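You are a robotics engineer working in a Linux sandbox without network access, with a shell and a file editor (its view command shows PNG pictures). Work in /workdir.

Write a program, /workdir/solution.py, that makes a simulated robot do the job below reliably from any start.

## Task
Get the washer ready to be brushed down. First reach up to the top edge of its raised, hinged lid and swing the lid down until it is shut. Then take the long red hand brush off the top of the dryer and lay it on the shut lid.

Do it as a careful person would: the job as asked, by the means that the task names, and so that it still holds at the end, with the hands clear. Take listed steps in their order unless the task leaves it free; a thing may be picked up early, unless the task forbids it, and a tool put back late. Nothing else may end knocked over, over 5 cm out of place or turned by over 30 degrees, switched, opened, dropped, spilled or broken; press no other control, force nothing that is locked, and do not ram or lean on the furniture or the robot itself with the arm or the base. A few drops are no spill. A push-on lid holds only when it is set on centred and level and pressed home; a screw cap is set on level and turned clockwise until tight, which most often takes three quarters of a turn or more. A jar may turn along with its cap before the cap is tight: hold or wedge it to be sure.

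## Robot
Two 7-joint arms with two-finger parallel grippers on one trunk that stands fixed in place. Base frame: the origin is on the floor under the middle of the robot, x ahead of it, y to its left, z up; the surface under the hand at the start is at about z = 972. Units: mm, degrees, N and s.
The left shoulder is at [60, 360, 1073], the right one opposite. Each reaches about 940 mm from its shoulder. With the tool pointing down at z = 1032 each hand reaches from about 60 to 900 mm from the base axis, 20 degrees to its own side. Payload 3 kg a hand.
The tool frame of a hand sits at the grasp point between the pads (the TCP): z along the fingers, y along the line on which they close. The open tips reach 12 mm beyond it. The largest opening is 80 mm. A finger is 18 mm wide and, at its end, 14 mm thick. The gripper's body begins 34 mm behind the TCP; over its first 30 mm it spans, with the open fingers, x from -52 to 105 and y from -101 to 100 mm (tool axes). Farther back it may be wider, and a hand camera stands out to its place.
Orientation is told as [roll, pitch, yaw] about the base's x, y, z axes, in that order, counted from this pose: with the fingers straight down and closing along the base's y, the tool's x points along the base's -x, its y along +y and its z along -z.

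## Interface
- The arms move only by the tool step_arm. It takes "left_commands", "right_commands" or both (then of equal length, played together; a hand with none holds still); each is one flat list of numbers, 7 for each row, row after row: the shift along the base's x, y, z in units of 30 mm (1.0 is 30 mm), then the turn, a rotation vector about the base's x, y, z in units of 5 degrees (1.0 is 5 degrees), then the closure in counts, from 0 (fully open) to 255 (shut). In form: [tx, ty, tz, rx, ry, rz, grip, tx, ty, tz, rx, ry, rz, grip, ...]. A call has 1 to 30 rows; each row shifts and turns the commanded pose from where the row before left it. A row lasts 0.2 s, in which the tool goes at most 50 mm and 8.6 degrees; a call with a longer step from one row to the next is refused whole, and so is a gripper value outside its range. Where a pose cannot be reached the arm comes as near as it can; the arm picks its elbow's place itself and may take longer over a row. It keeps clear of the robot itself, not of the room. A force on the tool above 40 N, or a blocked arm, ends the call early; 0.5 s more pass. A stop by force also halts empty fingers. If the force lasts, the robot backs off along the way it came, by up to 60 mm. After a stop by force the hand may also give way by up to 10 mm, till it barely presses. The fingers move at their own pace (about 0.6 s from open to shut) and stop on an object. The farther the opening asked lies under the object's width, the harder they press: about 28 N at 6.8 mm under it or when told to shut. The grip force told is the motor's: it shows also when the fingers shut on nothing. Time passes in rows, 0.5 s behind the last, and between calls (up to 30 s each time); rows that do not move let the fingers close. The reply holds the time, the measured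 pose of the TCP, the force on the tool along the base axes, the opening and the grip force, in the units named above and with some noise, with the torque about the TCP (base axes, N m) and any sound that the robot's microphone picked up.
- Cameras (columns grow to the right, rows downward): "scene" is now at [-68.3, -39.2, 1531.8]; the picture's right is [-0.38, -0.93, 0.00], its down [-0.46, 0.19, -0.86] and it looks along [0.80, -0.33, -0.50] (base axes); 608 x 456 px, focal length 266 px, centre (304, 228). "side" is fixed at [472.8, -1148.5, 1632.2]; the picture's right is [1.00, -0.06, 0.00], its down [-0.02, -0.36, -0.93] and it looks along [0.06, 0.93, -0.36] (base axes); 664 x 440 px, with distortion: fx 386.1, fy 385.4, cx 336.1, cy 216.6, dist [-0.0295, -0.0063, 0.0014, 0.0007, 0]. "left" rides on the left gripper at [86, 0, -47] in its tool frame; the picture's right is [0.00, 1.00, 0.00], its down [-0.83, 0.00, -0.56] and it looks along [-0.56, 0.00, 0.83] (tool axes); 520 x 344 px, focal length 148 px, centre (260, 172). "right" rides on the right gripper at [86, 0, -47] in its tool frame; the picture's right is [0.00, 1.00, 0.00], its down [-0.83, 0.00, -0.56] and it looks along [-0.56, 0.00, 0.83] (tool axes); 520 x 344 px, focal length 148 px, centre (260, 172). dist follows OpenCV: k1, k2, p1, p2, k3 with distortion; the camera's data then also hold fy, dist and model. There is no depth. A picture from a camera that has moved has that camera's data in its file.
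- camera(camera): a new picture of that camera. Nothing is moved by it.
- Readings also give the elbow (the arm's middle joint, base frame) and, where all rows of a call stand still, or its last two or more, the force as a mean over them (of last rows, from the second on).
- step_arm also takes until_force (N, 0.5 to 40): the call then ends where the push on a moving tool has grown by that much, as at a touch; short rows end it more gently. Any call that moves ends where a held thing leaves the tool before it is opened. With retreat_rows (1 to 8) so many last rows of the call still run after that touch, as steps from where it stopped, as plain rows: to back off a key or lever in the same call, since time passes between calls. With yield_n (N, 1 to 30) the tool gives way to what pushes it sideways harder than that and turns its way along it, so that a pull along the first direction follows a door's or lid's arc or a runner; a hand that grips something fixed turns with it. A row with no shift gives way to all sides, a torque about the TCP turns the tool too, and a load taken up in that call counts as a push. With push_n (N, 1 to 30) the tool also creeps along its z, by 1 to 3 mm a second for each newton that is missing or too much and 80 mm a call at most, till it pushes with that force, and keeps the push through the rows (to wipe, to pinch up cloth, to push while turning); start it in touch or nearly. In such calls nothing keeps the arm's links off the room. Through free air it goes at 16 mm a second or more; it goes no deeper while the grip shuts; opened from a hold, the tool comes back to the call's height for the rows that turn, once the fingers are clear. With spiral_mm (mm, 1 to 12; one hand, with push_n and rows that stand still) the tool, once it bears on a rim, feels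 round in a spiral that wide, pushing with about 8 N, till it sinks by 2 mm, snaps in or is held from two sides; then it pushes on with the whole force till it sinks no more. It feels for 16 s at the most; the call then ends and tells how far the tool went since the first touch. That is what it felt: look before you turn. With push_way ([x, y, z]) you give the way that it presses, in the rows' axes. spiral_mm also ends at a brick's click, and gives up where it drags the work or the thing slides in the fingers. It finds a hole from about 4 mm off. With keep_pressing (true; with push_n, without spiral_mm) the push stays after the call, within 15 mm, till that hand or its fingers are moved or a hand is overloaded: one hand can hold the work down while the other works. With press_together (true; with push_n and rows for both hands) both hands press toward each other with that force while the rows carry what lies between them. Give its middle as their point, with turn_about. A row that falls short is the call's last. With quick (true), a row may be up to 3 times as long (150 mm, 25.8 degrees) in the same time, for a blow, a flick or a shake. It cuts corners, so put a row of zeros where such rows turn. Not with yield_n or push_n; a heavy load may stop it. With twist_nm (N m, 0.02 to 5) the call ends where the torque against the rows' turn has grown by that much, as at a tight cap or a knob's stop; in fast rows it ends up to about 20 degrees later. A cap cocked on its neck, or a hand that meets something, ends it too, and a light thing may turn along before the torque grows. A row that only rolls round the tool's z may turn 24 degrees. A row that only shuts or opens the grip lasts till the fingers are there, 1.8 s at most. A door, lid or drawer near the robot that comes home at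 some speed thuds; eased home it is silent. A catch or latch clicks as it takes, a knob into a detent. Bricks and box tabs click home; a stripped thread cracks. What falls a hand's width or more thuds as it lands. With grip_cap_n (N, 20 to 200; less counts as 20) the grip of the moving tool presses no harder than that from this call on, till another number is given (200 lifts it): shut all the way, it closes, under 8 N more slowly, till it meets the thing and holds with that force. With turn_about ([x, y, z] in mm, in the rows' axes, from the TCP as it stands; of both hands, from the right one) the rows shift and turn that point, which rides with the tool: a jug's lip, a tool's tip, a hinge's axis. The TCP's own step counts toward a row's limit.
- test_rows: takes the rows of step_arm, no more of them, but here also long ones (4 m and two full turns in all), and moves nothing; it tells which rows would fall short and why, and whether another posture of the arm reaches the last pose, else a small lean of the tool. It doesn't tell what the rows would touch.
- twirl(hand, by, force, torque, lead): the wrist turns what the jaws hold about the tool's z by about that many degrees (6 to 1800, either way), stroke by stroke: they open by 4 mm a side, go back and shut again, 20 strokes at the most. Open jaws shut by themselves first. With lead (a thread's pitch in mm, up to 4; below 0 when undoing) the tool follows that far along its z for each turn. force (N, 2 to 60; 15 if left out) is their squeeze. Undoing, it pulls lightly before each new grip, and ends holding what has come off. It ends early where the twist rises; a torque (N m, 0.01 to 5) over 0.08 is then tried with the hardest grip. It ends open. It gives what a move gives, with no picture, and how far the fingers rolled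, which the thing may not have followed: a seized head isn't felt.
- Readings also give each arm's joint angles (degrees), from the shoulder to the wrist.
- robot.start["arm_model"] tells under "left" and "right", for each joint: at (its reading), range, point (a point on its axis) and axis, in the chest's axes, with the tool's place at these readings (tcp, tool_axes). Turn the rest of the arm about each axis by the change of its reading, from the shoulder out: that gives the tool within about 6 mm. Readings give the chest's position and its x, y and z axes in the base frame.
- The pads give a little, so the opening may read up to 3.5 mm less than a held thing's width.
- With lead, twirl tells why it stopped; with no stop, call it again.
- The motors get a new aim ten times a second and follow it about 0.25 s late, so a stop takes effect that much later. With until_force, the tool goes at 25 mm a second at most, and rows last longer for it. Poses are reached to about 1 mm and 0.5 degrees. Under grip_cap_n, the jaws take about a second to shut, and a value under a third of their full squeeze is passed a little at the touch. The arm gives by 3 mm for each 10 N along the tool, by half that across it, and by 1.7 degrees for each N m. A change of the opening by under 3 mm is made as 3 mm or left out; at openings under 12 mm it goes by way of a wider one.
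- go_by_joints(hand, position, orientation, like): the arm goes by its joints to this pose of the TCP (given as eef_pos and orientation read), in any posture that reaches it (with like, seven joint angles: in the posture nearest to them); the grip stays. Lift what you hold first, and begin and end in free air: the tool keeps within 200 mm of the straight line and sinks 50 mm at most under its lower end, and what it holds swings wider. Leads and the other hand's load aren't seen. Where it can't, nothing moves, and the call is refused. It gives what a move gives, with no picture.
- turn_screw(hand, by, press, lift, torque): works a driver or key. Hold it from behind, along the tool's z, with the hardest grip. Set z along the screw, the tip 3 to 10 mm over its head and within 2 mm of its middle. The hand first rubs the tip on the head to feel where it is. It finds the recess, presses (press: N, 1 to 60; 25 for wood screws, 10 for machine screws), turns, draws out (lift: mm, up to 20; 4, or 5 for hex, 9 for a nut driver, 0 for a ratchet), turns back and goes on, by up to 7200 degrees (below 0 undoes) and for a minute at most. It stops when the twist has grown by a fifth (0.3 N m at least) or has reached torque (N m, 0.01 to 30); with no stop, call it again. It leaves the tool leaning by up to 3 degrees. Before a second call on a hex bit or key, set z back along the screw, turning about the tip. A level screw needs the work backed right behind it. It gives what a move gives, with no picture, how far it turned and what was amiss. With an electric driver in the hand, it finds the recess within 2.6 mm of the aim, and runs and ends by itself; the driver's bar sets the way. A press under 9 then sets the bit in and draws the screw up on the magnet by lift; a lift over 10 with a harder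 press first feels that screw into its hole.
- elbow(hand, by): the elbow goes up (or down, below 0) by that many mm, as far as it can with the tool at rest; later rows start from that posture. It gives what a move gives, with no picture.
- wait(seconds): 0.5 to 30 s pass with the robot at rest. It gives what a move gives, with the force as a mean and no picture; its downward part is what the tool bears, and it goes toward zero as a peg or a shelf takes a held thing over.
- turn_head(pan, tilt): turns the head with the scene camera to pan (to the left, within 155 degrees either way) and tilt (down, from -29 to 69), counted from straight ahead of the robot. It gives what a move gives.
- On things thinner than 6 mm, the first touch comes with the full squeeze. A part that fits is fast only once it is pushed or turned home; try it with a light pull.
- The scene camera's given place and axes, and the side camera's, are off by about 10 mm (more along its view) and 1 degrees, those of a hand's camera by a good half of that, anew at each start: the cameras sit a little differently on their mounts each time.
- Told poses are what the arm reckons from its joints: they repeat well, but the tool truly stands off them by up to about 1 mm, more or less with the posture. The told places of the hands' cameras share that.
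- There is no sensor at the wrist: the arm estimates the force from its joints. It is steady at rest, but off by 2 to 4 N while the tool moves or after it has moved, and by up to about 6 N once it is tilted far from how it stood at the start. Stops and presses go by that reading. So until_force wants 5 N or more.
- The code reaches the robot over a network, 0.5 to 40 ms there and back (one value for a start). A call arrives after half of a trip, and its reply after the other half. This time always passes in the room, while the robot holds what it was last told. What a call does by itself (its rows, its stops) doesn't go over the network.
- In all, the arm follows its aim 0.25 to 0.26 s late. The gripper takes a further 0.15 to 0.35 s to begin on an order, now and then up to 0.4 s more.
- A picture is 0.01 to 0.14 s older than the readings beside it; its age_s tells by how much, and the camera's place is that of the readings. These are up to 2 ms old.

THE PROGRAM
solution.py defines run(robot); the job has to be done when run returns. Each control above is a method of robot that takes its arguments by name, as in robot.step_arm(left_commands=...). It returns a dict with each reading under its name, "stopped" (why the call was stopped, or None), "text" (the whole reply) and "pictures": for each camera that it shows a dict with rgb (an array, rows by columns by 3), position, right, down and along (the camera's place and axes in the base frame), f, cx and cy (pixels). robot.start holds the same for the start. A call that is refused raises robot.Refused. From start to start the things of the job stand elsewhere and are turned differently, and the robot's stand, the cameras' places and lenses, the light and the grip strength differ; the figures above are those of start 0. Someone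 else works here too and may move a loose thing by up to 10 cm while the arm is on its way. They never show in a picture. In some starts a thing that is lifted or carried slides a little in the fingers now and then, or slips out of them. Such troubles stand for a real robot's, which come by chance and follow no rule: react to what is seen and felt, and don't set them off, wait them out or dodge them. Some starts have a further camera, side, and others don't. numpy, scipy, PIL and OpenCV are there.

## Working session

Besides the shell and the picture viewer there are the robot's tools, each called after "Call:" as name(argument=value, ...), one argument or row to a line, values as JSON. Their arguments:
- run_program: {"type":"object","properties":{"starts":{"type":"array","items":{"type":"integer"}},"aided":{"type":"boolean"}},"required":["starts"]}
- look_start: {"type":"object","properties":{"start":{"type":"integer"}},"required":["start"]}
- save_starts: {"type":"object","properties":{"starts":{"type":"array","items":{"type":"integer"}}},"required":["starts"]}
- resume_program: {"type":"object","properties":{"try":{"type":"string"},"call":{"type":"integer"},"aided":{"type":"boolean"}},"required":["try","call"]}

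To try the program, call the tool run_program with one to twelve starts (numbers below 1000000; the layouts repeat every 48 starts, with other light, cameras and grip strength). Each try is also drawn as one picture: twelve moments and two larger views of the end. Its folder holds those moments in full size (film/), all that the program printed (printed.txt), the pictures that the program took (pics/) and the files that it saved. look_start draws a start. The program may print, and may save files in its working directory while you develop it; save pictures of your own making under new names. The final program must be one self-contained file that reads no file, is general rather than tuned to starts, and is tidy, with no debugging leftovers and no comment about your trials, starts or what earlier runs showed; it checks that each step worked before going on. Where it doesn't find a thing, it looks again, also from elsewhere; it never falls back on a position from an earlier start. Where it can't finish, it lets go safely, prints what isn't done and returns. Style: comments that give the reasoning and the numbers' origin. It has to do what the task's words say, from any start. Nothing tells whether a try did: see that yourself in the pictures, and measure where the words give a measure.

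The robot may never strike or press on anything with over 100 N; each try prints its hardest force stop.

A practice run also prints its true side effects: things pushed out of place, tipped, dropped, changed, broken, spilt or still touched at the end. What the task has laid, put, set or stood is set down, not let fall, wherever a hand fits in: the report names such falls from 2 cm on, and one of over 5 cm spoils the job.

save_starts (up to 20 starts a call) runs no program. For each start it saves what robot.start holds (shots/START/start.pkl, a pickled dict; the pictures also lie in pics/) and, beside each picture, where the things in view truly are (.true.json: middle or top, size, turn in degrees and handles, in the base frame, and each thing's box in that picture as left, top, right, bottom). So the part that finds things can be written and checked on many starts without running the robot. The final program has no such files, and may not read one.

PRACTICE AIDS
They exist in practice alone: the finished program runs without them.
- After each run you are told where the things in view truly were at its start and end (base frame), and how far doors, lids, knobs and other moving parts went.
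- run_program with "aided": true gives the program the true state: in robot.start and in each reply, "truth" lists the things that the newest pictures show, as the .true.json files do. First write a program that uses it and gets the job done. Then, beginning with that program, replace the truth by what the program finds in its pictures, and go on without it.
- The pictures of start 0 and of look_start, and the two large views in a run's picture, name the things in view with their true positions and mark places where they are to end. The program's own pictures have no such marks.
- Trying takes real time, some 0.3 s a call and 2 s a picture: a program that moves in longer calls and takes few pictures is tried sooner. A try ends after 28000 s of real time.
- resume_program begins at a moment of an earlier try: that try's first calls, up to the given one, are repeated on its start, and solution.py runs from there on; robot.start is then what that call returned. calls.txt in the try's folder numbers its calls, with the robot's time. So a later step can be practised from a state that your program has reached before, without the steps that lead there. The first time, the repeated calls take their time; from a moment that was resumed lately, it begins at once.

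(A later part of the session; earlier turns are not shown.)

Call:
run_program(
  starts=[132,133,134,135,136,137,138,139,140,189,142,143],
)

```text
start 132: the program ran to its end; ended at 88 s after 40 calls; force stops 0; side effects: none; picture: runs/057_start132/film.png
truly, at the start (base frame, mm): washer lid middle [796.0, -1.0, 1189.0], turned to 92.0 degrees (shut 0.0, open 104.0); hand brush middle [756.0, -509.0, 1011.0], turned -33.0 degrees; washer start button middle [862.0, -240.0, 1056.0], slid to -0.0 (shut 0.0, open 5.0); dryer heat dial middle [904.0, -506.0, 1058.0], turned to 0.0 degrees (shut 0.0, open 120.0)
truly, at the end (base frame, mm): washer lid middle [583.0, -1.0, 985.0], turned to -0.0 degrees (shut 0.0, open 104.0); hand brush middle [589.0, 2.0, 1031.0], turned -93.0 degrees; laundry soap bar middle [637.0, -700.0, 987.0], turned -90.0 degrees
truly, parts that move: washer lid turns from 0 (shut) to 104 (open) degrees: 92 at the start, 0 to 92 on the way, -0 at the end; washer start button slides from 0 (shut) to 5 (open) mm: -0 at the start, -0 to -0 on the way, -0 at the end; dryer heat dial turns from 0 (shut) to 120 (open) degrees: 0 at the start, 0 to 0 on the way, 0 at the end; dryer wrinkle care dial turns from 0 (shut) to 60 (open) degrees: 0 at the start, 0 to 0 on the way, 0 at the end; dryer timer dial turns from 0 (shut) to 180 (open) degrees: -0 at the start, -0 to -0 on the way, -0 at the end; dryer start button slides from 0 (shut) to 5 (open) mm: -0 at the start, -0 to -0 on the way, -0 at the end; washer cycle dial turns from 0 (shut) to 250 (open) degrees: 0 at the start, 0 to 0 on the way, 0 at the end; washer temperature dial turns from 0 (shut) to 120 (open) degrees: 0 at the start, 0 to 0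 on the way, 0 at the end
Done: the lid is shut and the brush lies on it.

start 133: the program ran to its end; ended at 83 s after 40 calls; force stops 0; side effects: none; picture: runs/057_start133/film.png
truly, at the start (base frame, mm): washer lid middle [796.0, 149.0, 1189.0], turned to 92.0 degrees (shut 0.0, open 104.0); hand brush middle [762.0, -356.0, 1011.0], turned 51.0 degrees; laundry soap bar middle [550.0, -451.0, 987.0], turned -90.0 degrees; washer load size dial middle [858.0, 395.0, 1058.0], turned to 60.0 degrees (shut 0.0, open 120.0); washer temperature dial middle [858.0, 290.0, 1058.0], turned to 0.0 degrees (shut 0.0, open 120.0); dryer heat dial middle [904.0, -356.0, 1058.0], turned to 0.0 degrees (shut 0.0, open 120.0); dryer wrinkle care dial middle [904.0, -456.0, 1058.0], turned to 0.0 degrees (shut 0.0, open 60.0)
truly, at the end (base frame, mm): washer lid middle [583.0, 149.0, 985.0], turned to -0.0 degrees (shut 0.0, open 104.0); hand brush middle [590.0, 157.0, 1031.0], turned 81.0 degrees; laundry soap bar middle [550.0, -451.0, 987.0], turned -90.0 degrees
truly, parts that move: washer lid turns from 0 (shut) to 104 (open) degrees: 92 at the start, -0 to 92 on the way, -0 at the end; washer load size dial turns from 0 (shut) to 120 (open) degrees: 60 at the start, 60 to 60 on the way, 60 at the end; washer temperature dial turns from 0 (shut) to 120 (open) degrees: 0 at the start, 0 to 0 on the way, 0 at the end; dryer heat dial turns from 0 (shut) to 120 (open) degrees: 0 at the start, 0 to 0 on the way, 0 at the end; dryer wrinkle care dial turns from 0 (shut) to 60 (open) degrees: 0 at the start, 0 to 0 on the way, 0 at the end; dryer timer dial turns from 0 (shut) to 180 (open) degrees: -0 at the start, -0 to -0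 on the way, -0 at the end; dryer start button slides from 0 (shut) to 5 (open) mm: -0 at the start, -0 to -0 on the way, -0 at the end; washer start button slides from 0 (shut) to 5 (open) mm: -0 at the start, -0 to -0 on the way, -0 at the end
Done: the lid is shut and the brush lies on it.

start 134: the program ran to its end; ended at 121 s after 63 calls; force stops 0; side effects: none; picture: runs/057_start134/film.png
truly, at the start (base frame, mm): washer lid middle [846.0, 49.0, 1189.0], turned to 92.0 degrees (shut 0.0, open 104.0); hand brush middle [664.0, -547.0, 1011.0], turned 3.0 degrees
truly, at the end (base frame, mm): washer lid middle [633.0, 49.0, 985.0], turned to -0.0 degrees (shut 0.0, open 104.0); hand brush middle [648.0, 48.0, 1010.0], turned 88.0 degrees; laundry soap bar middle [779.0, -650.0, 987.0], turned -89.0 degrees
truly, parts that move: washer lid turns from 0 (shut) to 104 (open) degrees: 92 at the start, -0 to 92 on the way, -0 at the end; dryer wrinkle care dial turns from 0 (shut) to 60 (open) degrees: 0 at the start, 0 to 0 on the way, 0 at the end; dryer heat dial turns from 0 (shut) to 120 (open) degrees: 0 at the start, 0 to 0 on the way, 0 at the end; dryer timer dial turns from 0 (shut) to 180 (open) degrees: -0 at the start, -0 to -0 on the way, -0 at the end; dryer start button slides from 0 (shut) to 5 (open) mm: -0 at the start, -0 to -0 on the way, -0 at the end; washer start button slides from 0 (shut) to 5 (open) mm: -0 at the start, -0 to -0 on the way, -0 at the end; washer cycle dial turns from 0 (shut) to 250 (open) degrees: 0 at the start, 0 to 0 on the way, 0 at the end; washer temperature dial turns from 0 (shut) to 120 (open) degrees: 0 at the start, 0 to 0 on the way, 0 at the end
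Done: the lid is shut and the brush lies on it.

start 135: the program ran to its end; ended at 82 s after 39 calls; force stops 0; side effects: none; picture: runs/057_start135/film.png
truly, at the start (base frame, mm): washer lid middle [846.0, 49.0, 1189.0], turned to 92.0 degrees (shut 0.0, open 104.0); hand brush middle [447.0, -448.0, 1011.0], turned -101.0 degrees; laundry soap bar middle [600.0, -610.0, 987.0], turned -90.0 degrees
truly, at the end (base frame, mm): washer lid middle [633.0, 49.0, 985.0], turned to -0.0 degrees (shut 0.0, open 104.0); hand brush middle [638.0, 51.0, 1031.0], turned -101.0 degrees; laundry soap bar middle [600.0, -610.0, 987.0], turned -90.0 degrees
truly, parts that move: washer lid turns from 0 (shut) to 104 (open) degrees: 92 at the start, -0 to 92 on the way, -0 at the end; dryer door turns from 0 (shut) to 115 (open) degrees: 0 at the start, 0 to 0 on the way, 0 at the end; washer start button slides from 0 (shut) to 5 (open) mm: -0 at the start, -0 to -0 on the way, -0 at the end; washer cycle dial turns from 0 (shut) to 250 (open) degrees: 0 at the start, 0 to 0 on the way, 0 at the end; washer temperature dial turns from 0 (shut) to 120 (open) degrees: 0 at the start, 0 to 0 on the way, 0 at the end; washer load size dial turns from 0 (shut) to 120 (open) degrees: 60 at the start, 60 to 60 on the way, 60 at the end
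Done: the lid is shut and the brush lies on it.

start 136: the program ran to its end; ended at 82 s after 39 calls; force stops 0; side effects: none; picture: runs/057_start136/film.png
truly, at the start (base frame, mm): washer lid middle [896.0, 249.0, 1189.0], turned to 92.0 degrees (shut 0.0, open 104.0); hand brush middle [599.0, -243.0, 1011.0], turned -55.0 degrees; laundry soap bar middle [608.0, -450.0, 987.0], turned -90.0 degrees
truly, at the end (base frame, mm): washer lid middle [683.0, 249.0, 985.0], turned to -0.0 degrees (shut 0.0, open 104.0); hand brush middle [633.0, 200.0, 1031.0], turned -100.0 degrees; laundry soap bar middle [608.0, -450.0, 987.0], turned -90.0 degrees
truly, parts that move: washer lid turns from 0 (shut) to 104 (open) degrees: 92 at the start, -0 to 92 on the way, -0 at the end; dryer heat dial turns from 0 (shut) to 120 (open) degrees: 0 at the start, 0 to 0 on the way, 0 at the end; dryer wrinkle care dial turns from 0 (shut) to 60 (open) degrees: 0 at the start, 0 to 0 on the way, 0 at the end; washer start button slides from 0 (shut) to 5 (open) mm: -0 at the start, -0 to -0 on the way, -0 at the end; dryer timer dial turns from 0 (shut) to 180 (open) degrees: -0 at the start, -0 to -0 on the way, -0 at the end; washer cycle dial turns from 0 (shut) to 250 (open) degrees: 0 at the start, 0 to 0 on the way, 0 at the end; washer temperature dial turns from 0 (shut) to 120 (open) degrees: 0 at the start, 0 to 0 on the way, 0 at the end
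Done: the lid is shut and the brush lies on it.

start 137: the program ran to its end; ended at 84 s after 40 calls; force stops 0; side effects: none; picture: runs/057_start137/film.png
truly, at the start (base frame, mm): washer lid middle [796.0, -1.0, 1189.0], turned to 92.0 degrees (shut 0.0, open 104.0); hand brush middle [567.0, -444.0, 1011.0], turned 1.0 degrees; washer start button middle [862.0, -240.0, 1056.0], slid to -0.0 (shut 0.0, open 5.0); dryer heat dial middle [904.0, -506.0, 1058.0], turned to 0.0 degrees (shut 0.0, open 120.0)
truly, at the end (base frame, mm): washer lid middle [583.0, -1.0, 985.0], turned to -0.0 degrees (shut 0.0, open 104.0); hand brush middle [588.0, 3.0, 1031.0], turned 91.0 degrees; laundry soap bar middle [607.0, -700.0, 987.0], turned -90.0 degrees
truly, parts that move: washer lid turns from 0 (shut) to 104 (open) degrees: 92 at the start, -0 to 92 on the way, -0 at the end; washer start button slides from 0 (shut) to 5 (open) mm: -0 at the start, -0 to -0 on the way, -0 at the end; dryer heat dial turns from 0 (shut) to 120 (open) degrees: 0 at the start, 0 to 0 on the way, 0 at the end; dryer wrinkle care dial turns from 0 (shut) to 60 (open) degrees: 0 at the start, 0 to 0 on the way, 0 at the end; dryer timer dial turns from 0 (shut) to 180 (open) degrees: -0 at the start, -0 to -0 on the way, -0 at the end; washer cycle dial turns from 0 (shut) to 250 (open) degrees: 0 at the start, 0 to 0 on the way, 0 at the end; washer temperature dial turns from 0 (shut) to 120 (open) degrees: 0 at the start, 0 to 0 on the way, 0 at the end; washer load size dial turns from 0 (shut) to 120 (open) degrees: 60 at the start, 60 to 60 on the way, 60 at the end
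Done: the lid is shut and the brush lies on it.

start 138: the program ran to its end; ended at 90 s after 40 calls; force stops 0; side effects: none; picture: runs/057_start138/film.png
truly, at the start (base frame, mm): washer lid middle [846.0, 199.0, 1189.0], turned to 92.0 degrees (shut 0.0, open 104.0); hand brush middle [652.0, -331.0, 1011.0], turned 163.0 degrees; laundry soap bar middle [772.0, -500.0, 987.0], turned -90.0 degrees; washer load size dial middle [908.0, 445.0, 1058.0], turned to 60.0 degrees (shut 0.0, open 120.0)
truly, at the end (base frame, mm): washer lid middle [633.0, 199.0, 985.0], turned to -0.0 degrees (shut 0.0, open 104.0); hand brush middle [637.0, 198.0, 1031.0], turned -122.0 degrees; laundry soap bar middle [772.0, -500.0, 987.0], turned -90.0 degrees
truly, parts that move: washer lid turns from 0 (shut) to 104 (open) degrees: 92 at the start, -0 to 92 on the way, -0 at the end; washer load size dial turns from 0 (shut) to 120 (open) degrees: 60 at the start, 60 to 60 on the way, 60 at the end; washer start button slides from 0 (shut) to 5 (open) mm: -0 at the start, -0 to -0 on the way, -0 at the end; dryer heat dial turns from 0 (shut) to 120 (open) degrees: 0 at the start, 0 to 0 on the way, 0 at the end; dryer wrinkle care dial turns from 0 (shut) to 60 (open) degrees: 0 at the start, 0 to 0 on the way, 0 at the end; dryer timer dial turns from 0 (shut) to 180 (open) degrees: -0 at the start, -0 to -0 on the way, -0 at the end
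Done: the lid is shut and the brush lies on it.

start 139: the program ran to its end; ended at 154 s after 87 calls; force stops 0; side effects: none; picture: runs/057_start139/film.png
truly, at the start (base frame, mm): washer lid middle [846.0, 299.0, 1189.0], turned to 92.0 degrees (shut 0.0, open 104.0); hand brush middle [514.0, -241.0, 1011.0], turned 14.0 degrees; laundry soap bar middle [777.0, -400.0, 987.0], turned -90.0 degrees
truly, at the end (base frame, mm): washer lid middle [633.0, 299.0, 985.0], turned to -0.0 degrees (shut 0.0, open 104.0); hand brush middle [630.0, 304.0, 1010.0], turned -89.0 degrees; laundry soap bar middle [777.0, -400.0, 987.0], turned -90.0 degrees
truly, parts that move: washer lid turns from 0 (shut) to 104 (open) degrees: 92 at the start, -0 to 92 on the way, -0 at the end; washer load size dial turns from 0 (shut) to 120 (open) degrees: 60 at the start, 60 to 60 on the way, 60 at the end; washer start button slides from 0 (shut) to 5 (open) mm: -0 at the start, -0 to -0 on the way, -0 at the end; dryer heat dial turns from 0 (shut) to 120 (open) degrees: 0 at the start, 0 to 0 on the way, 0 at the end; dryer wrinkle care dial turns from 0 (shut) to 60 (open) degrees: 0 at the start, 0 to 0 on the way, 0 at the end; washer cycle dial turns from 0 (shut) to 250 (open) degrees: 0 at the start, 0 to 0 on the way, 0 at the end; washer temperature dial turns from 0 (shut) to 120 (open) degrees: 0 at the start, 0 to 0 on the way, 0 at the end
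Done: the lid is shut and the brush lies on it.

start 140: the program ran to its end; ended at 88 s after 40 calls; force stops 0; side effects: none; picture: runs/057_start140/film.png
truly, at the start (base frame, mm): washer lid middle [796.0, 49.0, 1189.0], turned to 92.0 degrees (shut 0.0, open 104.0); hand brush middle [742.0, -430.0, 1011.0], turned -26.0 degrees; washer start button middle [862.0, -190.0, 1056.0], slid to -0.0 (shut 0.0, open 5.0); dryer heat dial middle [904.0, -456.0, 1058.0], turned to 0.0 degrees (shut 0.0, open 120.0)
truly, at the end (base frame, mm): washer lid middle [583.0, 49.0, 985.0], turned to -0.0 degrees (shut 0.0, open 104.0); hand brush middle [591.0, 49.0, 1031.0], turned -85.0 degrees; laundry soap bar middle [550.0, -711.0, 987.0], turned -90.0 degrees
truly, parts that move: washer lid turns from 0 (shut) to 104 (open) degrees: 92 at the start, -0 to 92 on the way, -0 at the end; washer start button slides from 0 (shut) to 5 (open) mm: -0 at the start, -0 to -0 on the way, -0 at the end; dryer heat dial turns from 0 (shut) to 120 (open) degrees: 0 at the start, 0 to 0 on the way, 0 at the end; dryer wrinkle care dial turns from 0 (shut) to 60 (open) degrees: 0 at the start, 0 to 0 on the way, 0 at the end; dryer timer dial turns from 0 (shut) to 180 (open) degrees: -0 at the start, -0 to -0 on the way, -0 at the end; dryer start button slides from 0 (shut) to 5 (open) mm: -0 at the start, -0 to -0 on the way, -0 at the end; washer cycle dial turns from 0 (shut) to 250 (open) degrees: 0 at the start, 0 to 0 on the way, 0 at the end; washer temperature dial turns from 0 (shut) to 120 (open) degrees: 0 at the start, 0 to 0 on the way, 0 at the end
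Done: the lid is shut and the brush lies on it.

start 189: the program ran to its end; ended at 108 s after 53 calls; force stops 0; side effects: none; picture: runs/057_start189/film.png
truly, at the start (base frame, mm): washer lid middle [696.0, 549.0, 1189.0], turned to 92.0 degrees (shut 0.0, open 104.0); hand brush middle [660.0, -228.0, 1011.0], turned 171.0 degrees; dryer start button middle [808.0, -361.0, 1056.0], slid to -0.0 (shut 0.0, open 5.0); laundry soap bar middle [450.0, -211.0, 987.0], turned -90.0 degrees; dryer timer dial middle [804.0, -196.0, 1058.0], turned to -0.0 degrees (shut 0.0, open 180.0)
truly, at the end (base frame, mm): washer lid middle [483.0, 549.0, 985.0], turned to -0.0 degrees (shut 0.0, open 104.0); hand brush middle [487.0, 551.0, 1031.0], turned 96.0 degrees; laundry soap bar middle [450.0, -211.0, 987.0], turned -90.0 degrees
truly, parts that move: washer lid turns from 0 (shut) to 104 (open) degrees: 92 at the start, -0 to 92 on the way, -0 at the end; dryer start button slides from 0 (shut) to 5 (open) mm: -0 at the start, -0 to -0 on the way, -0 at the end; dryer timer dial turns from 0 (shut) to 180 (open) degrees: -0 at the start, -0 to -0 on the way, -0 at the end; washer start button slides from 0 (shut) to 5 (open) mm: -0 at the start, -0 to -0 on the way, -0 at the end; dryer wrinkle care dial turns from 0 (shut) to 60 (open) degrees: 0 at the start, 0 to 0 on the way, 0 at the end; dryer heat dial turns from 0 (shut) to 120 (open) degrees: 0 at the start, 0 to 0 on the way, 0 at the end; cold supply valve turns from 0 (shut) to 270 (open) degrees: 270 at the start, 270 to 270 on the way, 270 at the end; washer cycle dial turns from 0 (shut) to 250 (open) degrees: -0 at the start, -0 to -0 on the way, -0 at the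 end
Done: the lid is shut and the brush lies on it.

start 142: the program ran to its end; ended at 87 s after 40 calls; force stops 0; side effects: none; picture: runs/057_start142/film.png
truly, at the start (base frame, mm): washer lid middle [896.0, 249.0, 1189.0], turned to 92.0 degrees (shut 0.0, open 104.0); hand brush middle [729.0, -269.0, 1011.0], turned 142.0 degrees; laundry soap bar middle [845.0, -450.0, 987.0], turned -90.0 degrees
truly, at the end (base frame, mm): washer lid middle [683.0, 249.0, 985.0], turned to -0.0 degrees (shut 0.0, open 104.0); hand brush middle [632.0, 198.0, 1031.0], turned -128.0 degrees; laundry soap bar middle [845.0, -450.0, 987.0], turned -90.0 degrees
truly, parts that move: washer lid turns from 0 (shut) to 104 (open) degrees: 92 at the start, -0 to 92 on the way, -0 at the end; washer load size dial turns from 0 (shut) to 120 (open) degrees: 60 at the start, 60 to 60 on the way, 60 at the end; dryer heat dial turns from 0 (shut) to 120 (open) degrees: 0 at the start, 0 to 0 on the way, 0 at the end; dryer wrinkle care dial turns from 0 (shut) to 60 (open) degrees: 0 at the start, 0 to 0 on the way, 0 at the end; dryer timer dial turns from 0 (shut) to 180 (open) degrees: -0 at the start, -0 to -0 on the way, -0 at the end; washer start button slides from 0 (shut) to 5 (open) mm: -0 at the start, -0 to -0 on the way, -0 at the end
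Done: the lid is shut and the brush lies on it.

start 143: the program ran to its end; ended at 85 s after 40 calls; force stops 0; side effects: none; picture: runs/057_start143/film.png
truly, at the start (base frame, mm): washer lid middle [796.0, -1.0, 1189.0], turned to 92.0 degrees (shut 0.0, open 104.0); hand brush middle [679.0, -680.0, 1011.0], turned 79.0 degrees; washer start button middle [862.0, -240.0, 1056.0], slid to -0.0 (shut 0.0, open 5.0); dryer heat dial middle [904.0, -506.0, 1058.0], turned to 0.0 degrees (shut 0.0, open 120.0)
truly, at the end (base frame, mm): washer lid middle [583.0, -1.0, 985.0], turned to -0.0 degrees (shut 0.0, open 104.0); hand brush middle [586.0, 4.0, 1031.0], turned 79.0 degrees; laundry soap bar middle [494.0, -700.0, 987.0], turned -90.0 degrees
truly, parts that move: washer lid turns from 0 (shut) to 104 (open) degrees: 92 at the start, -0 to 92 on the way, -0 at the end; washer start button slides from 0 (shut) to 5 (open) mm: -0 at the start, -0 to -0 on the way, -0 at the end; dryer heat dial turns from 0 (shut) to 120 (open) degrees: 0 at the start, 0 to 0 on the way, 0 at the end; dryer timer dial turns from 0 (shut) to 180 (open) degrees: -0 at the start, -0 to -0 on the way, -0 at the end; dryer wrinkle care dial turns from 0 (shut) to 60 (open) degrees: 0 at the start, 0 to 0 on the way, 0 at the end; dryer start button slides from 0 (shut) to 5 (open) mm: -0 at the start, -0 to -0 on the way, -0 at the end; washer cycle dial turns from 0 (shut) to 250 (open) degrees: 0 at the start, 0 to 0 on the way, 0 at the end; washer temperature dial turns from 0 (shut) to 120 (open) degrees: 0 at the start, 0 to 0 on the way, 0 at the end
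Done: the lid is shut and the brush lies on it.
```

```bash
cd /workdir && md5sum solution.py && wc -l solution.py && ls -d runs/056_* runs/057_* && for d in runs/056_start127 runs/057_start134 runs/057_start139; do echo "== $d"; ls $d; cat $d/printed.txt | head -50; done
```

```text
b19b92832da691fa217fbcc1c5b7dd8f  solution.py
1095 solution.py
runs/056_start120
runs/056_start121
runs/056_start122
runs/056_start123
runs/056_start124
runs/056_start125
runs/056_start126
runs/056_start127
runs/056_start128
runs/056_start129
runs/056_start130
runs/056_start131
runs/057_start132
runs/057_start133
runs/057_start134
runs/057_start135
runs/057_start136
runs/057_start137
runs/057_start138
runs/057_start139
runs/057_start140
runs/057_start142
runs/057_start143
runs/057_start189
== runs/056_start127
calls.txt
film
film.png
pics
printed.txt
solution.py
Done: the lid is shut and the brush lies on it.
== runs/057_start134
calls.txt
film
film.png
pics
printed.txt
solution.py
Done: the lid is shut and the brush lies on it.
== runs/057_start139
calls.txt
film
film.png
pics
printed.txt
solution.py
Done: the lid is shut and the brush lies on it.
```

View /workdir/runs/056_start127/film.png

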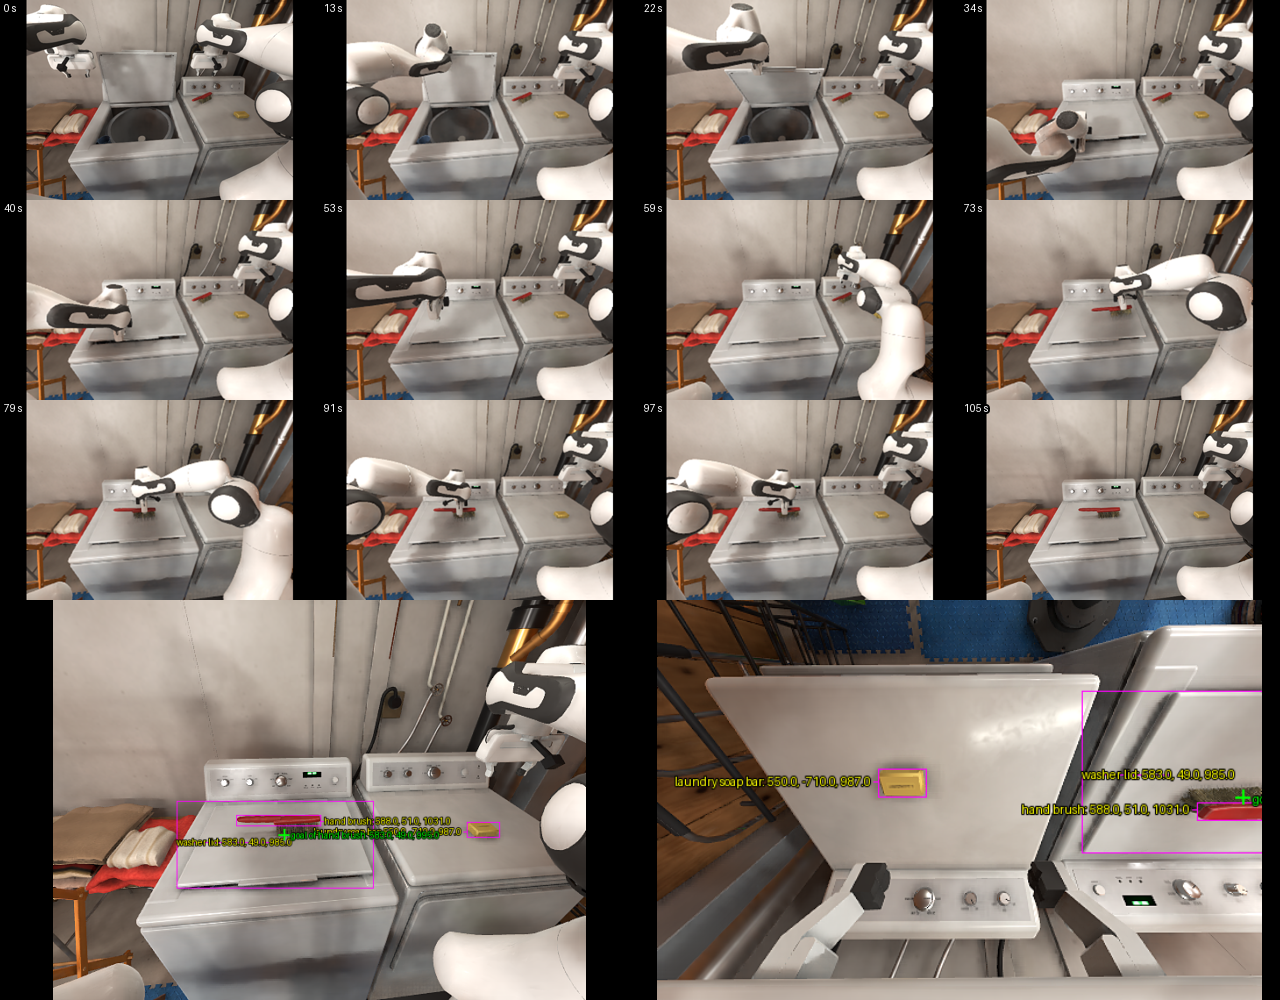

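View /workdir/runs/057_start134/film.png

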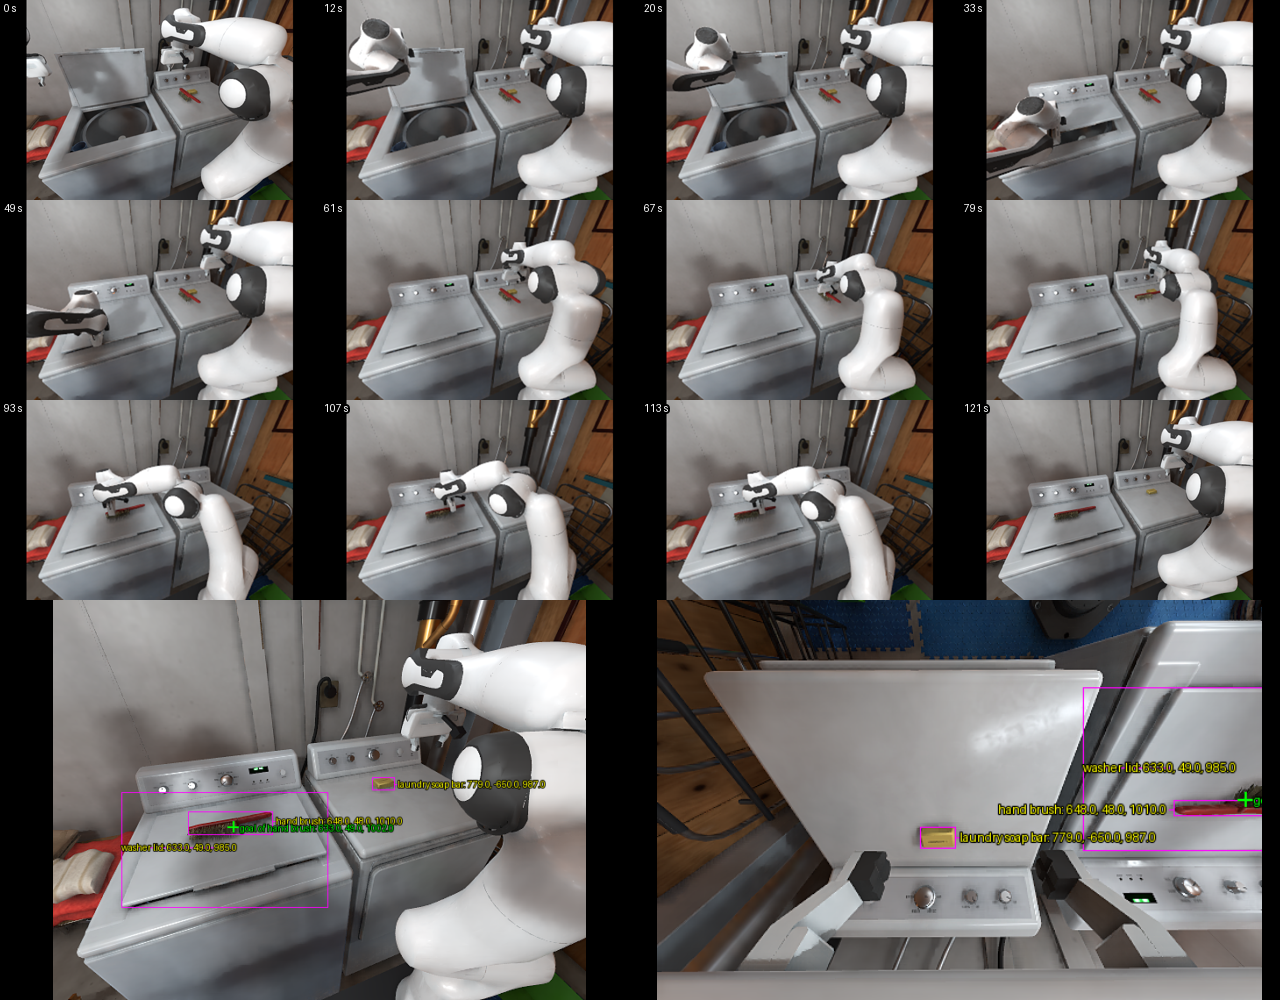

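View /workdir/runs/057_start139/film.png

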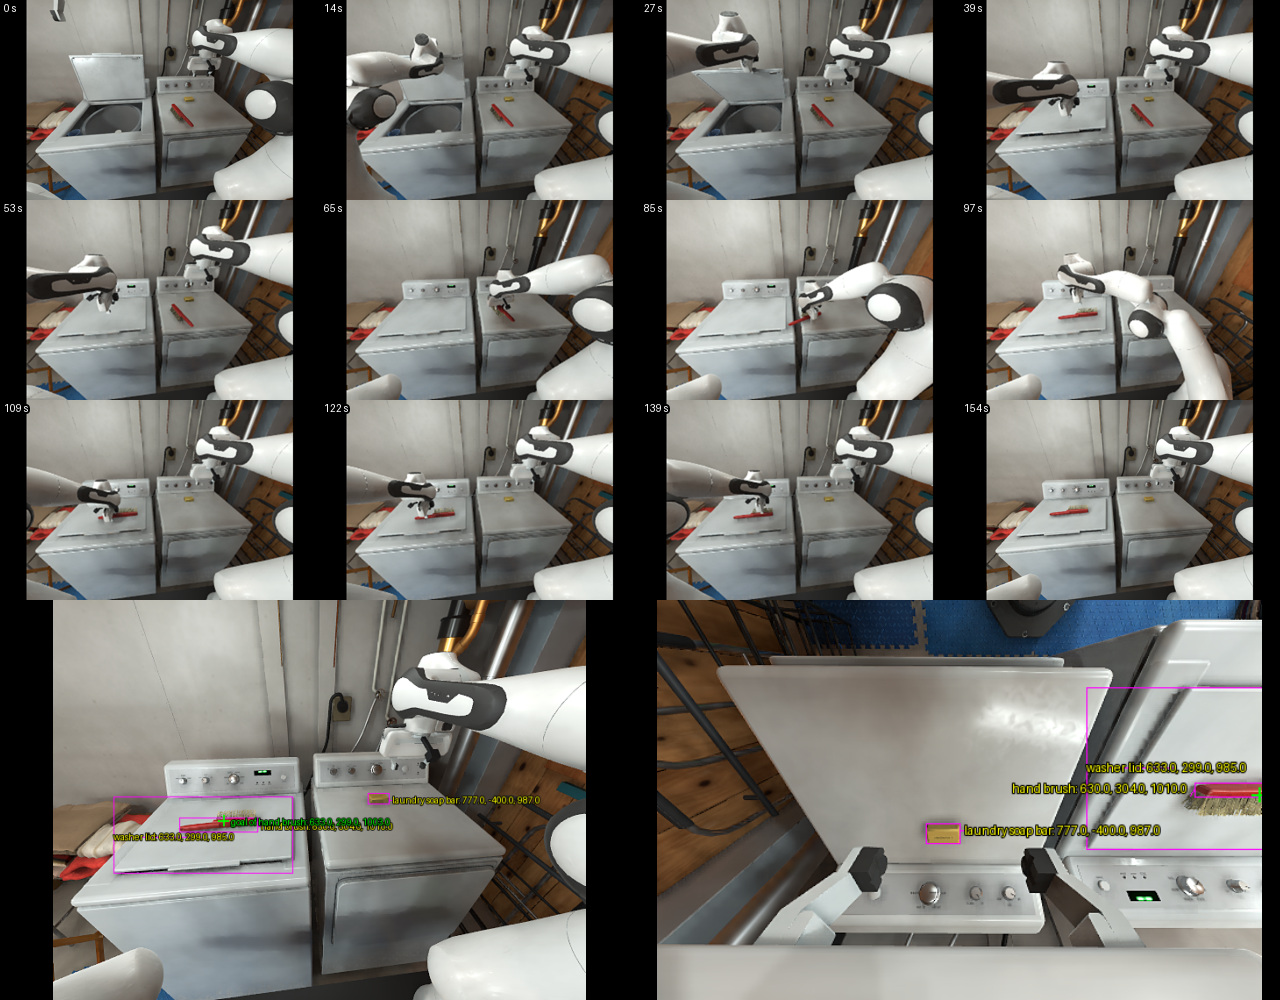

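```bash
cd /workdir && for d in runs/056_start127 runs/057_start134 runs/057_start139; do echo "== $d"; cut -c1-210 $d/calls.txt | tail -n +20; done
```

```text
== runs/056_start127
20 40.4 s step_arm
21 46.5 s step_arm
22 47.6 s step_arm
23 50.6 s step_arm
24 52.7 s step_arm
25 55.2 s go_by_joints
26 55.2 s camera
27 59.4 s go_by_joints
28 59.4 s camera
29 61.8 s step_arm
30 61.8 s camera
31 64.2 s step_arm
32 65.7 s step_arm
33 66.8 s step_arm
34 73.5 s step_arm
35 75.0 s step_arm
36 76.2 s step_arm
37 77.4 s step_arm
38 78.8 s step_arm
39 80.9 s step_arm
40 80.9 s camera
41 84.3 s go_by_joints
42 86.7 s go_by_joints
43 86.7 s camera
44 89.0 s step_arm
45 89.0 s camera
46 91.5 s step_arm
47 93.2 s step_arm
48 94.1 s step_arm
49 95.4 s step_arm
50 97.3 s step_arm
51 98.6 s step_arm
52 100.9 s step_arm
53 100.9 s camera
54 104.7 s go_by_joints
== runs/057_start134
20 42.6 s step_arm
21 48.8 s step_arm
22 49.9 s step_arm
23 53.1 s step_arm
24 55.5 s step_arm
25 57.9 s go_by_joints
26 57.9 s camera
27 60.8 s go_by_joints
28 60.8 s camera
29 63.1 s step_arm
30 63.2 s camera
31 65.7 s step_arm
32 67.4 s step_arm
33 68.5 s step_arm
34 72.0 s step_arm
35 73.1 s step_arm
36 74.4 s step_arm
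37 76.6 s step_arm
38 76.6 s camera
39 79.0 s go_by_joints
40 79.0 s camera
41 81.8 s step_arm
42 81.9 s camera
43 84.3 s step_arm
44 85.7 s step_arm
45 86.8 s step_arm
46 93.3 s step_arm
47 94.4 s step_arm
48 95.7 s step_arm
49 98.1 s step_arm
50 98.1 s camera
51 100.4 s go_by_joints
52 100.4 s camera
53 103.0 s step_arm
54 104.3 s step_arm
55 106.7 s step_arm
56 108.2 s step_arm
57 109.2 s step_arm
58 110.8 s step_arm
59 112.9 s step_arm
60 114.2 s step_arm
61 116.8 s step_arm
62 116.8 s camera
63 120.6 s go_by_joints
== runs/057_start139
20 40.3 s step_arm
21 46.6 s step_arm
22 47.8 s step_arm
23 50.7 s step_arm
24 53.0 s step_arm
25 55.4 s go_by_joints
26 55.4 s camera
27 57.5 s go_by_joints
28 57.5 s camera
29 59.9 s step_arm
30 59.9 s camera
31 62.4 s step_arm
32 63.9 s step_arm
33 65.0 s step_arm
34 69.3 s step_arm
35 70.5 s step_arm
36 71.8 s step_arm
37 73.9 s step_arm
38 73.9 s camera
39 79.9 s go_by_joints
40 79.9 s camera
41 82.4 s step_arm
42 82.5 s camera
43 84.9 s step_arm
44 86.4 s step_arm
45 87.6 s step_arm
46 92.3 s step_arm
47 93.4 s step_arm
48 94.9 s step_arm
49 97.3 s step_arm
50 97.3 s camera
51 100.8 s go_by_joints
52 102.8 s go_by_joints
53 102.8 s camera
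54 105.4 s step_arm
55 106.9 s step_arm
56 109.2 s step_arm
57 110.7 s step_arm
58 111.7 s step_arm
59 113.2 s step_arm
60 114.4 s step_arm
61 115.7 s step_arm
62 118.0 s step_arm
63 118.0 s camera
64 119.7 s go_by_joints
65 119.7 s camera
66 122.2 s step_arm
67 123.5 s step_arm
68 125.8 s step_arm
69 127.7 s step_arm
70 128.6 s step_arm
71 130.2 s step_arm
72 131.3 s step_arm
73 132.6 s step_arm
74 134.9 s step_arm
75 135.0 s camera
76 136.5 s go_by_joints
77 136.5 s camera
78 139.3 s step_arm
79 141.6 s step_arm
80 142.9 s step_arm
81 143.8 s step_arm
82 145.4 s step_arm
83 147.4 s step_arm
84 148.7 s step_arm
85 151.2 s step_arm
86 151.3 s camera
87 154.0 s go_by_joints
```

```bash
cd /workdir && python3 -m py_compile solution.py && for d in runs/056_* runs/057_*; do printf "%s %s %s calls: " $d $(md5sum < $d/solution.py | cut -c1-8) $(wc -l < $d/calls.txt); tr '\n' '|' < $d/printed.txt; echo; done; grep -nE "open\(|pickle|imwrite|truth|\.save" solution.py
```

```text
runs/056_start120 b19b9283 39 calls: Done: the lid is shut and the brush lies on it.|
runs/056_start121 b19b9283 52 calls: Done: the lid is shut and the brush lies on it.|
runs/056_start122 b19b9283 39 calls: Done: the lid is shut and the brush lies on it.|
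runs/056_start123 b19b9283 39 calls: Done: the lid is shut and the brush lies on it.|
runs/056_start124 b19b9283 40 calls: Done: the lid is shut and the brush lies on it.|
runs/056_start125 b19b9283 40 calls: Done: the lid is shut and the brush lies on it.|
runs/056_start126 b19b9283 40 calls: Done: the lid is shut and the brush lies on it.|
runs/056_start127 b19b9283 54 calls: Done: the lid is shut and the brush lies on it.|
runs/056_start128 b19b9283 39 calls: Done: the lid is shut and the brush lies on it.|
runs/056_start129 b19b9283 40 calls: Done: the lid is shut and the brush lies on it.|
runs/056_start130 b19b9283 52 calls: Done: the lid is shut and the brush lies on it.|
runs/056_start131 b19b9283 40 calls: Done: the lid is shut and the brush lies on it.|
runs/057_start132 b19b9283 40 calls: Done: the lid is shut and the brush lies on it.|
runs/057_start133 b19b9283 40 calls: Done: the lid is shut and the brush lies on it.|
runs/057_start134 b19b9283 63 calls: Done: the lid is shut and the brush lies on it.|
runs/057_start135 b19b9283 39 calls: Done: the lid is shut and the brush lies on it.|
runs/057_start136 b19b9283 39 calls: Done: the lid is shut and the brush lies on it.|
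runs/057_start137 b19b9283 40 calls: Done: the lid is shut and the brush lies on it.|
runs/057_start138 b19b9283 40 calls: Done: the lid is shut and the brush lies on it.|
runs/057_start139 b19b9283 87 calls: Done: the lid is shut and the brush lies on it.|
runs/057_start140 b19b9283 40 calls: Done: the lid is shut and the brush lies on it.|
runs/057_start142 b19b9283 40 calls: Done: the lid is shut and the brush lies on it.|
runs/057_start143 b19b9283 40 calls: Done: the lid is shut and the brush lies on it.|
runs/057_start189 b19b9283 53 calls: Done: the lid is shut and the brush lies on it.|
```

```bash
cd /workdir && ls runs/056_start127/pics runs/057_start134/pics runs/057_start139/pics | grep -v json | tr '\n' ' '; echo; grep -n "^def \|^class \|    def " solution.py | tail -50; sed -n '/^def move_brush/,$p' solution.py | head -150
```

```text
runs/056_start127/pics: 000_left.png 000_right.png 000_scene.png 000_side.png 003_left.png 006_left.png 034_right.png 037_right.png 039_right.png 052_right.png 056_left.png 058_left.png 068_left.png  runs/057_start134/pics: 000_left.png 000_right.png 000_scene.png 000_side.png 004_left.png 006_left.png 034_right.png 037_right.png 039_right.png 049_right.png 052_right.png 054_right.png 064_right.png 067_right.png 079_right.png  runs/057_start139/pics: 000_left.png 000_right.png 000_scene.png 000_side.png 003_left.png 006_left.png 034_right.png 036_right.png 039_right.png 049_right.png 052_right.png 054_right.png 064_right.png 069_left.png 081_left.png 083_left.png 095_left.png 097_left.png 108_left.png 
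469:    def at(self, local):
473:    def on_brush(self, own):
477:    def outline(self):
481:def soap_colour(view):
490:def note_soap(view, washer):
504:def brush_colours(view):
520:def silhouette(parts, corner, shape):
530:def overlap(view, colours, brush):
552:def fit_brush(view, colours, washer, guess, rounds=120):
554:    def moved(change):
564:def search_brush(view, washer, last=None):
605:def locate_washer(robot, left, right):
622:def measure_lid(arm, washer):
633:class LidHold:
644:    def __init__(self, washer, y, last_slope):
647:    def pose(self, angle, slope, across, opening=OPEN):
652:    def hooked(self, angle, press):
656:    def carried(self, angle, slope, opening=OPEN):
666:    def approach(self, angle):
670:    def pull(self, angle):
673:    def tip_over(self):
681:    def lower(self):
686:def plan_hold(arm, washer, angle):
702:def swing_lid(arm, washer, angle):
735:def press_lid(arm, washer):
757:def opening_shows(arm, washer):
763:def shut_lid(arm, washer):
799:def go_to_lookout(arm, washer, place):
804:def park(arm, washer):
816:def by_nearness(arms, point):
820:def locate_brush(arm, arms, washer):
822:    def views():
838:def clears_consoles(washer, position, attitude):
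845:def grasps(arm, washer, brush, retry):
877:def places_on_lid(arm, washer, brush):
892:def stopovers(arm, washer, brush):
907:def plan_carry(arm, washer, brush, grasp, places):
929:def plan_move(arm, washer, brush, goal, retry):
939:def choose_move(arms, washer, brush, retry):
954:def has_moved(before, after, tolerance):
962:def holds(arm):
967:def let_go(arm, washer):
977:def hover_over(arm, brush, attitude):
984:def still_there(arm, washer, brush):
991:def pick_up(arm, washer, brush, goal, attitude, retry):
1025:def set_down(arm, height):
1037:def carry(arm, washer, way):
1048:def lay_brush(left, right, washer):
1069:def clear_hands(arms, washer):
1082:def run(robot):
```

```bash
cd /workdir && sed -n 925,1095p solution.py
```

```text
            return way
    return None


def plan_move(arm, washer, brush, goal, retry):
    """The best of the first few grips from which there is a way to the goal: (grasp, way)."""
    places = goal(arm, washer, brush)
    for grasp in itertools.islice(grasps(arm, washer, brush, retry), 8):
        way = plan_carry(arm, washer, brush, grasp, places)
        if way is not None:
            return grasp, way
    return None, None


def choose_move(arms, washer, brush, retry):
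    """Which arm takes the brush where, and in what attitude: (arm, goal, attitude).

    The nearer arm takes it to the lid if it can. The farther one may reach across by 150 mm,
    which keeps it clear of the parked hand. Else the nearer one brings the brush within its reach.
    """
    near, far = by_nearness(arms, brush.foot)
    takers = (near, far) if abs(brush.foot[1]) < 150 else (near,)
    for arm, goal in [(arm, places_on_lid) for arm in takers] + [(near, stopovers)]:
        grasp, _ = plan_move(arm, washer, brush, goal, retry)
        if grasp is not None:
            return arm, goal, grasp.attitude
    raise GiveUp("the brush lies out of reach")


def has_moved(before, after, tolerance):
    """Whether the head has shifted across the fingers by over the tolerance, or the brush
    has shifted along them by twice that, turned or rolled over."""
    along, across, _ = np.abs((after.at(BALANCE_X * X) - before.at(BALANCE_X * X)) @ before.axes)
    turned = abs((after.yaw - before.yaw + 180) % 360 - 180)
    return across > tolerance or along > 2 * tolerance or turned > tolerance or after.roll != before.roll


def holds(arm):
    """Whether something keeps the fingers farther apart than they were told to be."""
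    return arm.width > arm.opening + 3


def let_go(arm, washer):
    """Open the fingers 15 mm clear of either side, go straight up out of the brush's way, and on
    to the hover height, where they open fully."""
    arm.set_opening(min(OPEN, arm.width + 30))
    position, attitude = arm.aim
    above = arm.within_reach(np.r_[position[:2], washer.top + HOVER], attitude)
    arm.move((position + np.clip(above[2] - position[2], 0, 35) * Z, attitude), (above, attitude, OPEN),
             speed=120, rest=3)


def hover_over(arm, brush, attitude):
    """The camera sees some 130 mm to its own side of the TCP, so a little that way from the
    brush's middle all of the brush is in view."""
    position = brush.foot + 20 * attitude[:, 0] * [1, 1, 0] + HOVER * Z
    arm.swing_to(arm.within_reach(position, attitude), attitude)


def still_there(arm, washer, brush):
    """Whether the brush is within 8 mm of its place; the open fingers pass it by 15 mm or more."""
    view = hand_view(arm)
    seen, score = fit_brush(view, brush_colours(view), washer, brush)
    return score > SEEN and not has_moved(brush, seen, 8)


def pick_up(arm, washer, brush, goal, attitude, retry):
    """Get the fingers round the brush and shut them. Someone may move it meanwhile, so it is
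    looked at from above and again from just over it. Returns the way to the goal, or None with
    the hand open and raised."""
    hover_over(arm, brush, attitude)
    seen, score = search_brush(hand_view(arm), washer, brush)
    if score < SEEN or has_moved(brush, seen, 20):
        return None
    brush = seen
    grasp, way = plan_move(arm, washer, brush, goal, retry)
    if grasp is None:
        return None
    if np.linalg.norm(turn_between(attitude, grasp.attitude)) > 45:
        hover_over(arm, brush, grasp.attitude)

    # At 45 mm up the tips are just over the brush; from there on, any touch ends the descent.
    # That touch is the only guard on a retry, and for a brush on its back, whose bristles hide
    # its handle from so close.
    position, attitude = grasp[:2]
    blocked = arm.move((position + CARRY * Z, attitude), speed=100)
    if not blocked and (retry > 0 or brush.roll == 180 or still_there(arm, washer, brush)):
        if grasp.opening < OPEN:
            arm.set_opening(grasp.opening)
        arm.move((position, attitude), until_force=10)
        if arm.position[2] > position[2] + 6:
            arm.shift(10 * Z, speed=50)  # off what is in the way: opening would drag it along
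        else:
            arm.set_opening(grasp.width - SQUEEZE)
            if holds(arm) and arm.width < grasp.width + 6:
                return way
    let_go(arm, washer)
    return None


def set_down(arm, height):
    """Lower the hand until what it holds stands on something, at about this height of the TCP.
    A touch that comes early may be the end of a brush that hangs askew: a firmer push levels it.
    Returns whether the brush was set down from the grip that it was taken in."""
    position, attitude = arm.aim
    for force in (8, 14):
        touched = arm.move((np.r_[position[:2], height - 12], attitude), until_force=force)
        if not touched or not holds(arm) or arm.position[2] < height + 4:
            break
    return bool(touched) and holds(arm) and arm.position[2] < height + 12


def carry(arm, washer, way):
    """Take the held brush along the way and set it down. Returns whether it stayed in the hand."""
    stopped = arm.move(way[0], speed=80) or not holds(arm) or arm.move(*way[1:-1], speed=120, spin=35)
    if stopped:
        arm.move(rest=3)  # fingers that have lost the brush need this long to show it
    lowest = way[-1][0][2] - (washer.lid_top - washer.top) * bool(stopped)
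    laid = holds(arm) and set_down(arm, lowest) and not stopped
    let_go(arm, washer)
    return laid


def lay_brush(left, right, washer):
    """Pick, carry, set down and look, until the brush is seen to lie well on the lid. One that
    slipped onto the lid is picked up and laid anew. The left hand takes over where the lid's
    middle is too far off for the right one."""
    arm, laid, misses = right, False, 0
    for _ in range(20):
        brush = locate_brush(arm, (left, right), washer)
        if laid and washer.lid_margin(brush.outline()).min() > 20:
            if (arm is left or np.linalg.norm(brush.foot - washer.lid_middle) < 120
                    or plan_move(left, washer, brush, places_on_lid, 0)[0] is None):
                return
        retry = misses // 2  # one miss or slip may be chance; a second one calls for another grip
        arm, goal, attitude = choose_move((left, right), washer, brush, retry)
        park(left if arm is right else right, washer)
        way = pick_up(arm, washer, brush, goal, attitude, retry)
        if way is not None:
            laid = carry(arm, washer, way)
        misses = 0 if way is not None and laid else misses + 1
    raise GiveUp("the brush did not come to lie on the lid")


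def clear_hands(arms, washer):
    """Let go of whatever is held, once it is supported, and take both hands away."""
    for arm in arms:
        try:
            if holds(arm):
                set_down(arm, washer.top + 18)
            if arm.opening < OPEN or arm.position[2] < washer.top + HOVER - 10:
                let_go(arm, washer)
            park(arm, washer)
        except (GiveUp, arm.robot.Refused) as trouble:
            print(f"The {arm.name} hand could not be taken away: {trouble}")


def run(robot):
    left, right = Arm(robot, "left"), Arm(robot, "right")
    washer, undone = None, "the lid is not shut and the brush is not on it"
    try:
        washer = locate_washer(robot, left, right)
        shut_lid(left, washer)
        undone = "the lid is shut, but the brush is not laid on it"
        park(left, washer)
        lay_brush(left, right, washer)
        print("Done: the lid is shut and the brush lies on it.")
    except Exception as trouble:  # whatever the reason, the hands still have to let go and leave
        print(f"Not done: {undone} ({type(trouble).__name__}: {trouble}).")
    if washer is not None:
        clear_hands((left, right), washer)
```

```bash
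cd /workdir && python3 - <<'E'
from PIL import Image, ImageDraw
import glob,os
fs=[]
for d,ns in (("runs/056_start127",["039_right","052_right","058_left","068_left"]),("runs/057_start134",["039_right","049_right","064_right","079_right"]),("runs/057_start139",["039_right","049_right","064_right","069_left","081_left","083_left","095_left","108_left"])):
    for n in ns: fs.append(f"{d}/pics/{n}.png")
W,H=440,291
im=Image.new("RGB",(W*4,H*4))
for i,f in enumerate(fs):
    p=Image.open(f).convert("RGB").resize((W,H)); ImageDraw.Draw(p).text((4,4),f[5:],fill=(255,255,0))
    im.paste(p,((i%4)*W,(i//4)*H))
im.save("dev/last_repicks.png")
E
```

```text
(no output)
```

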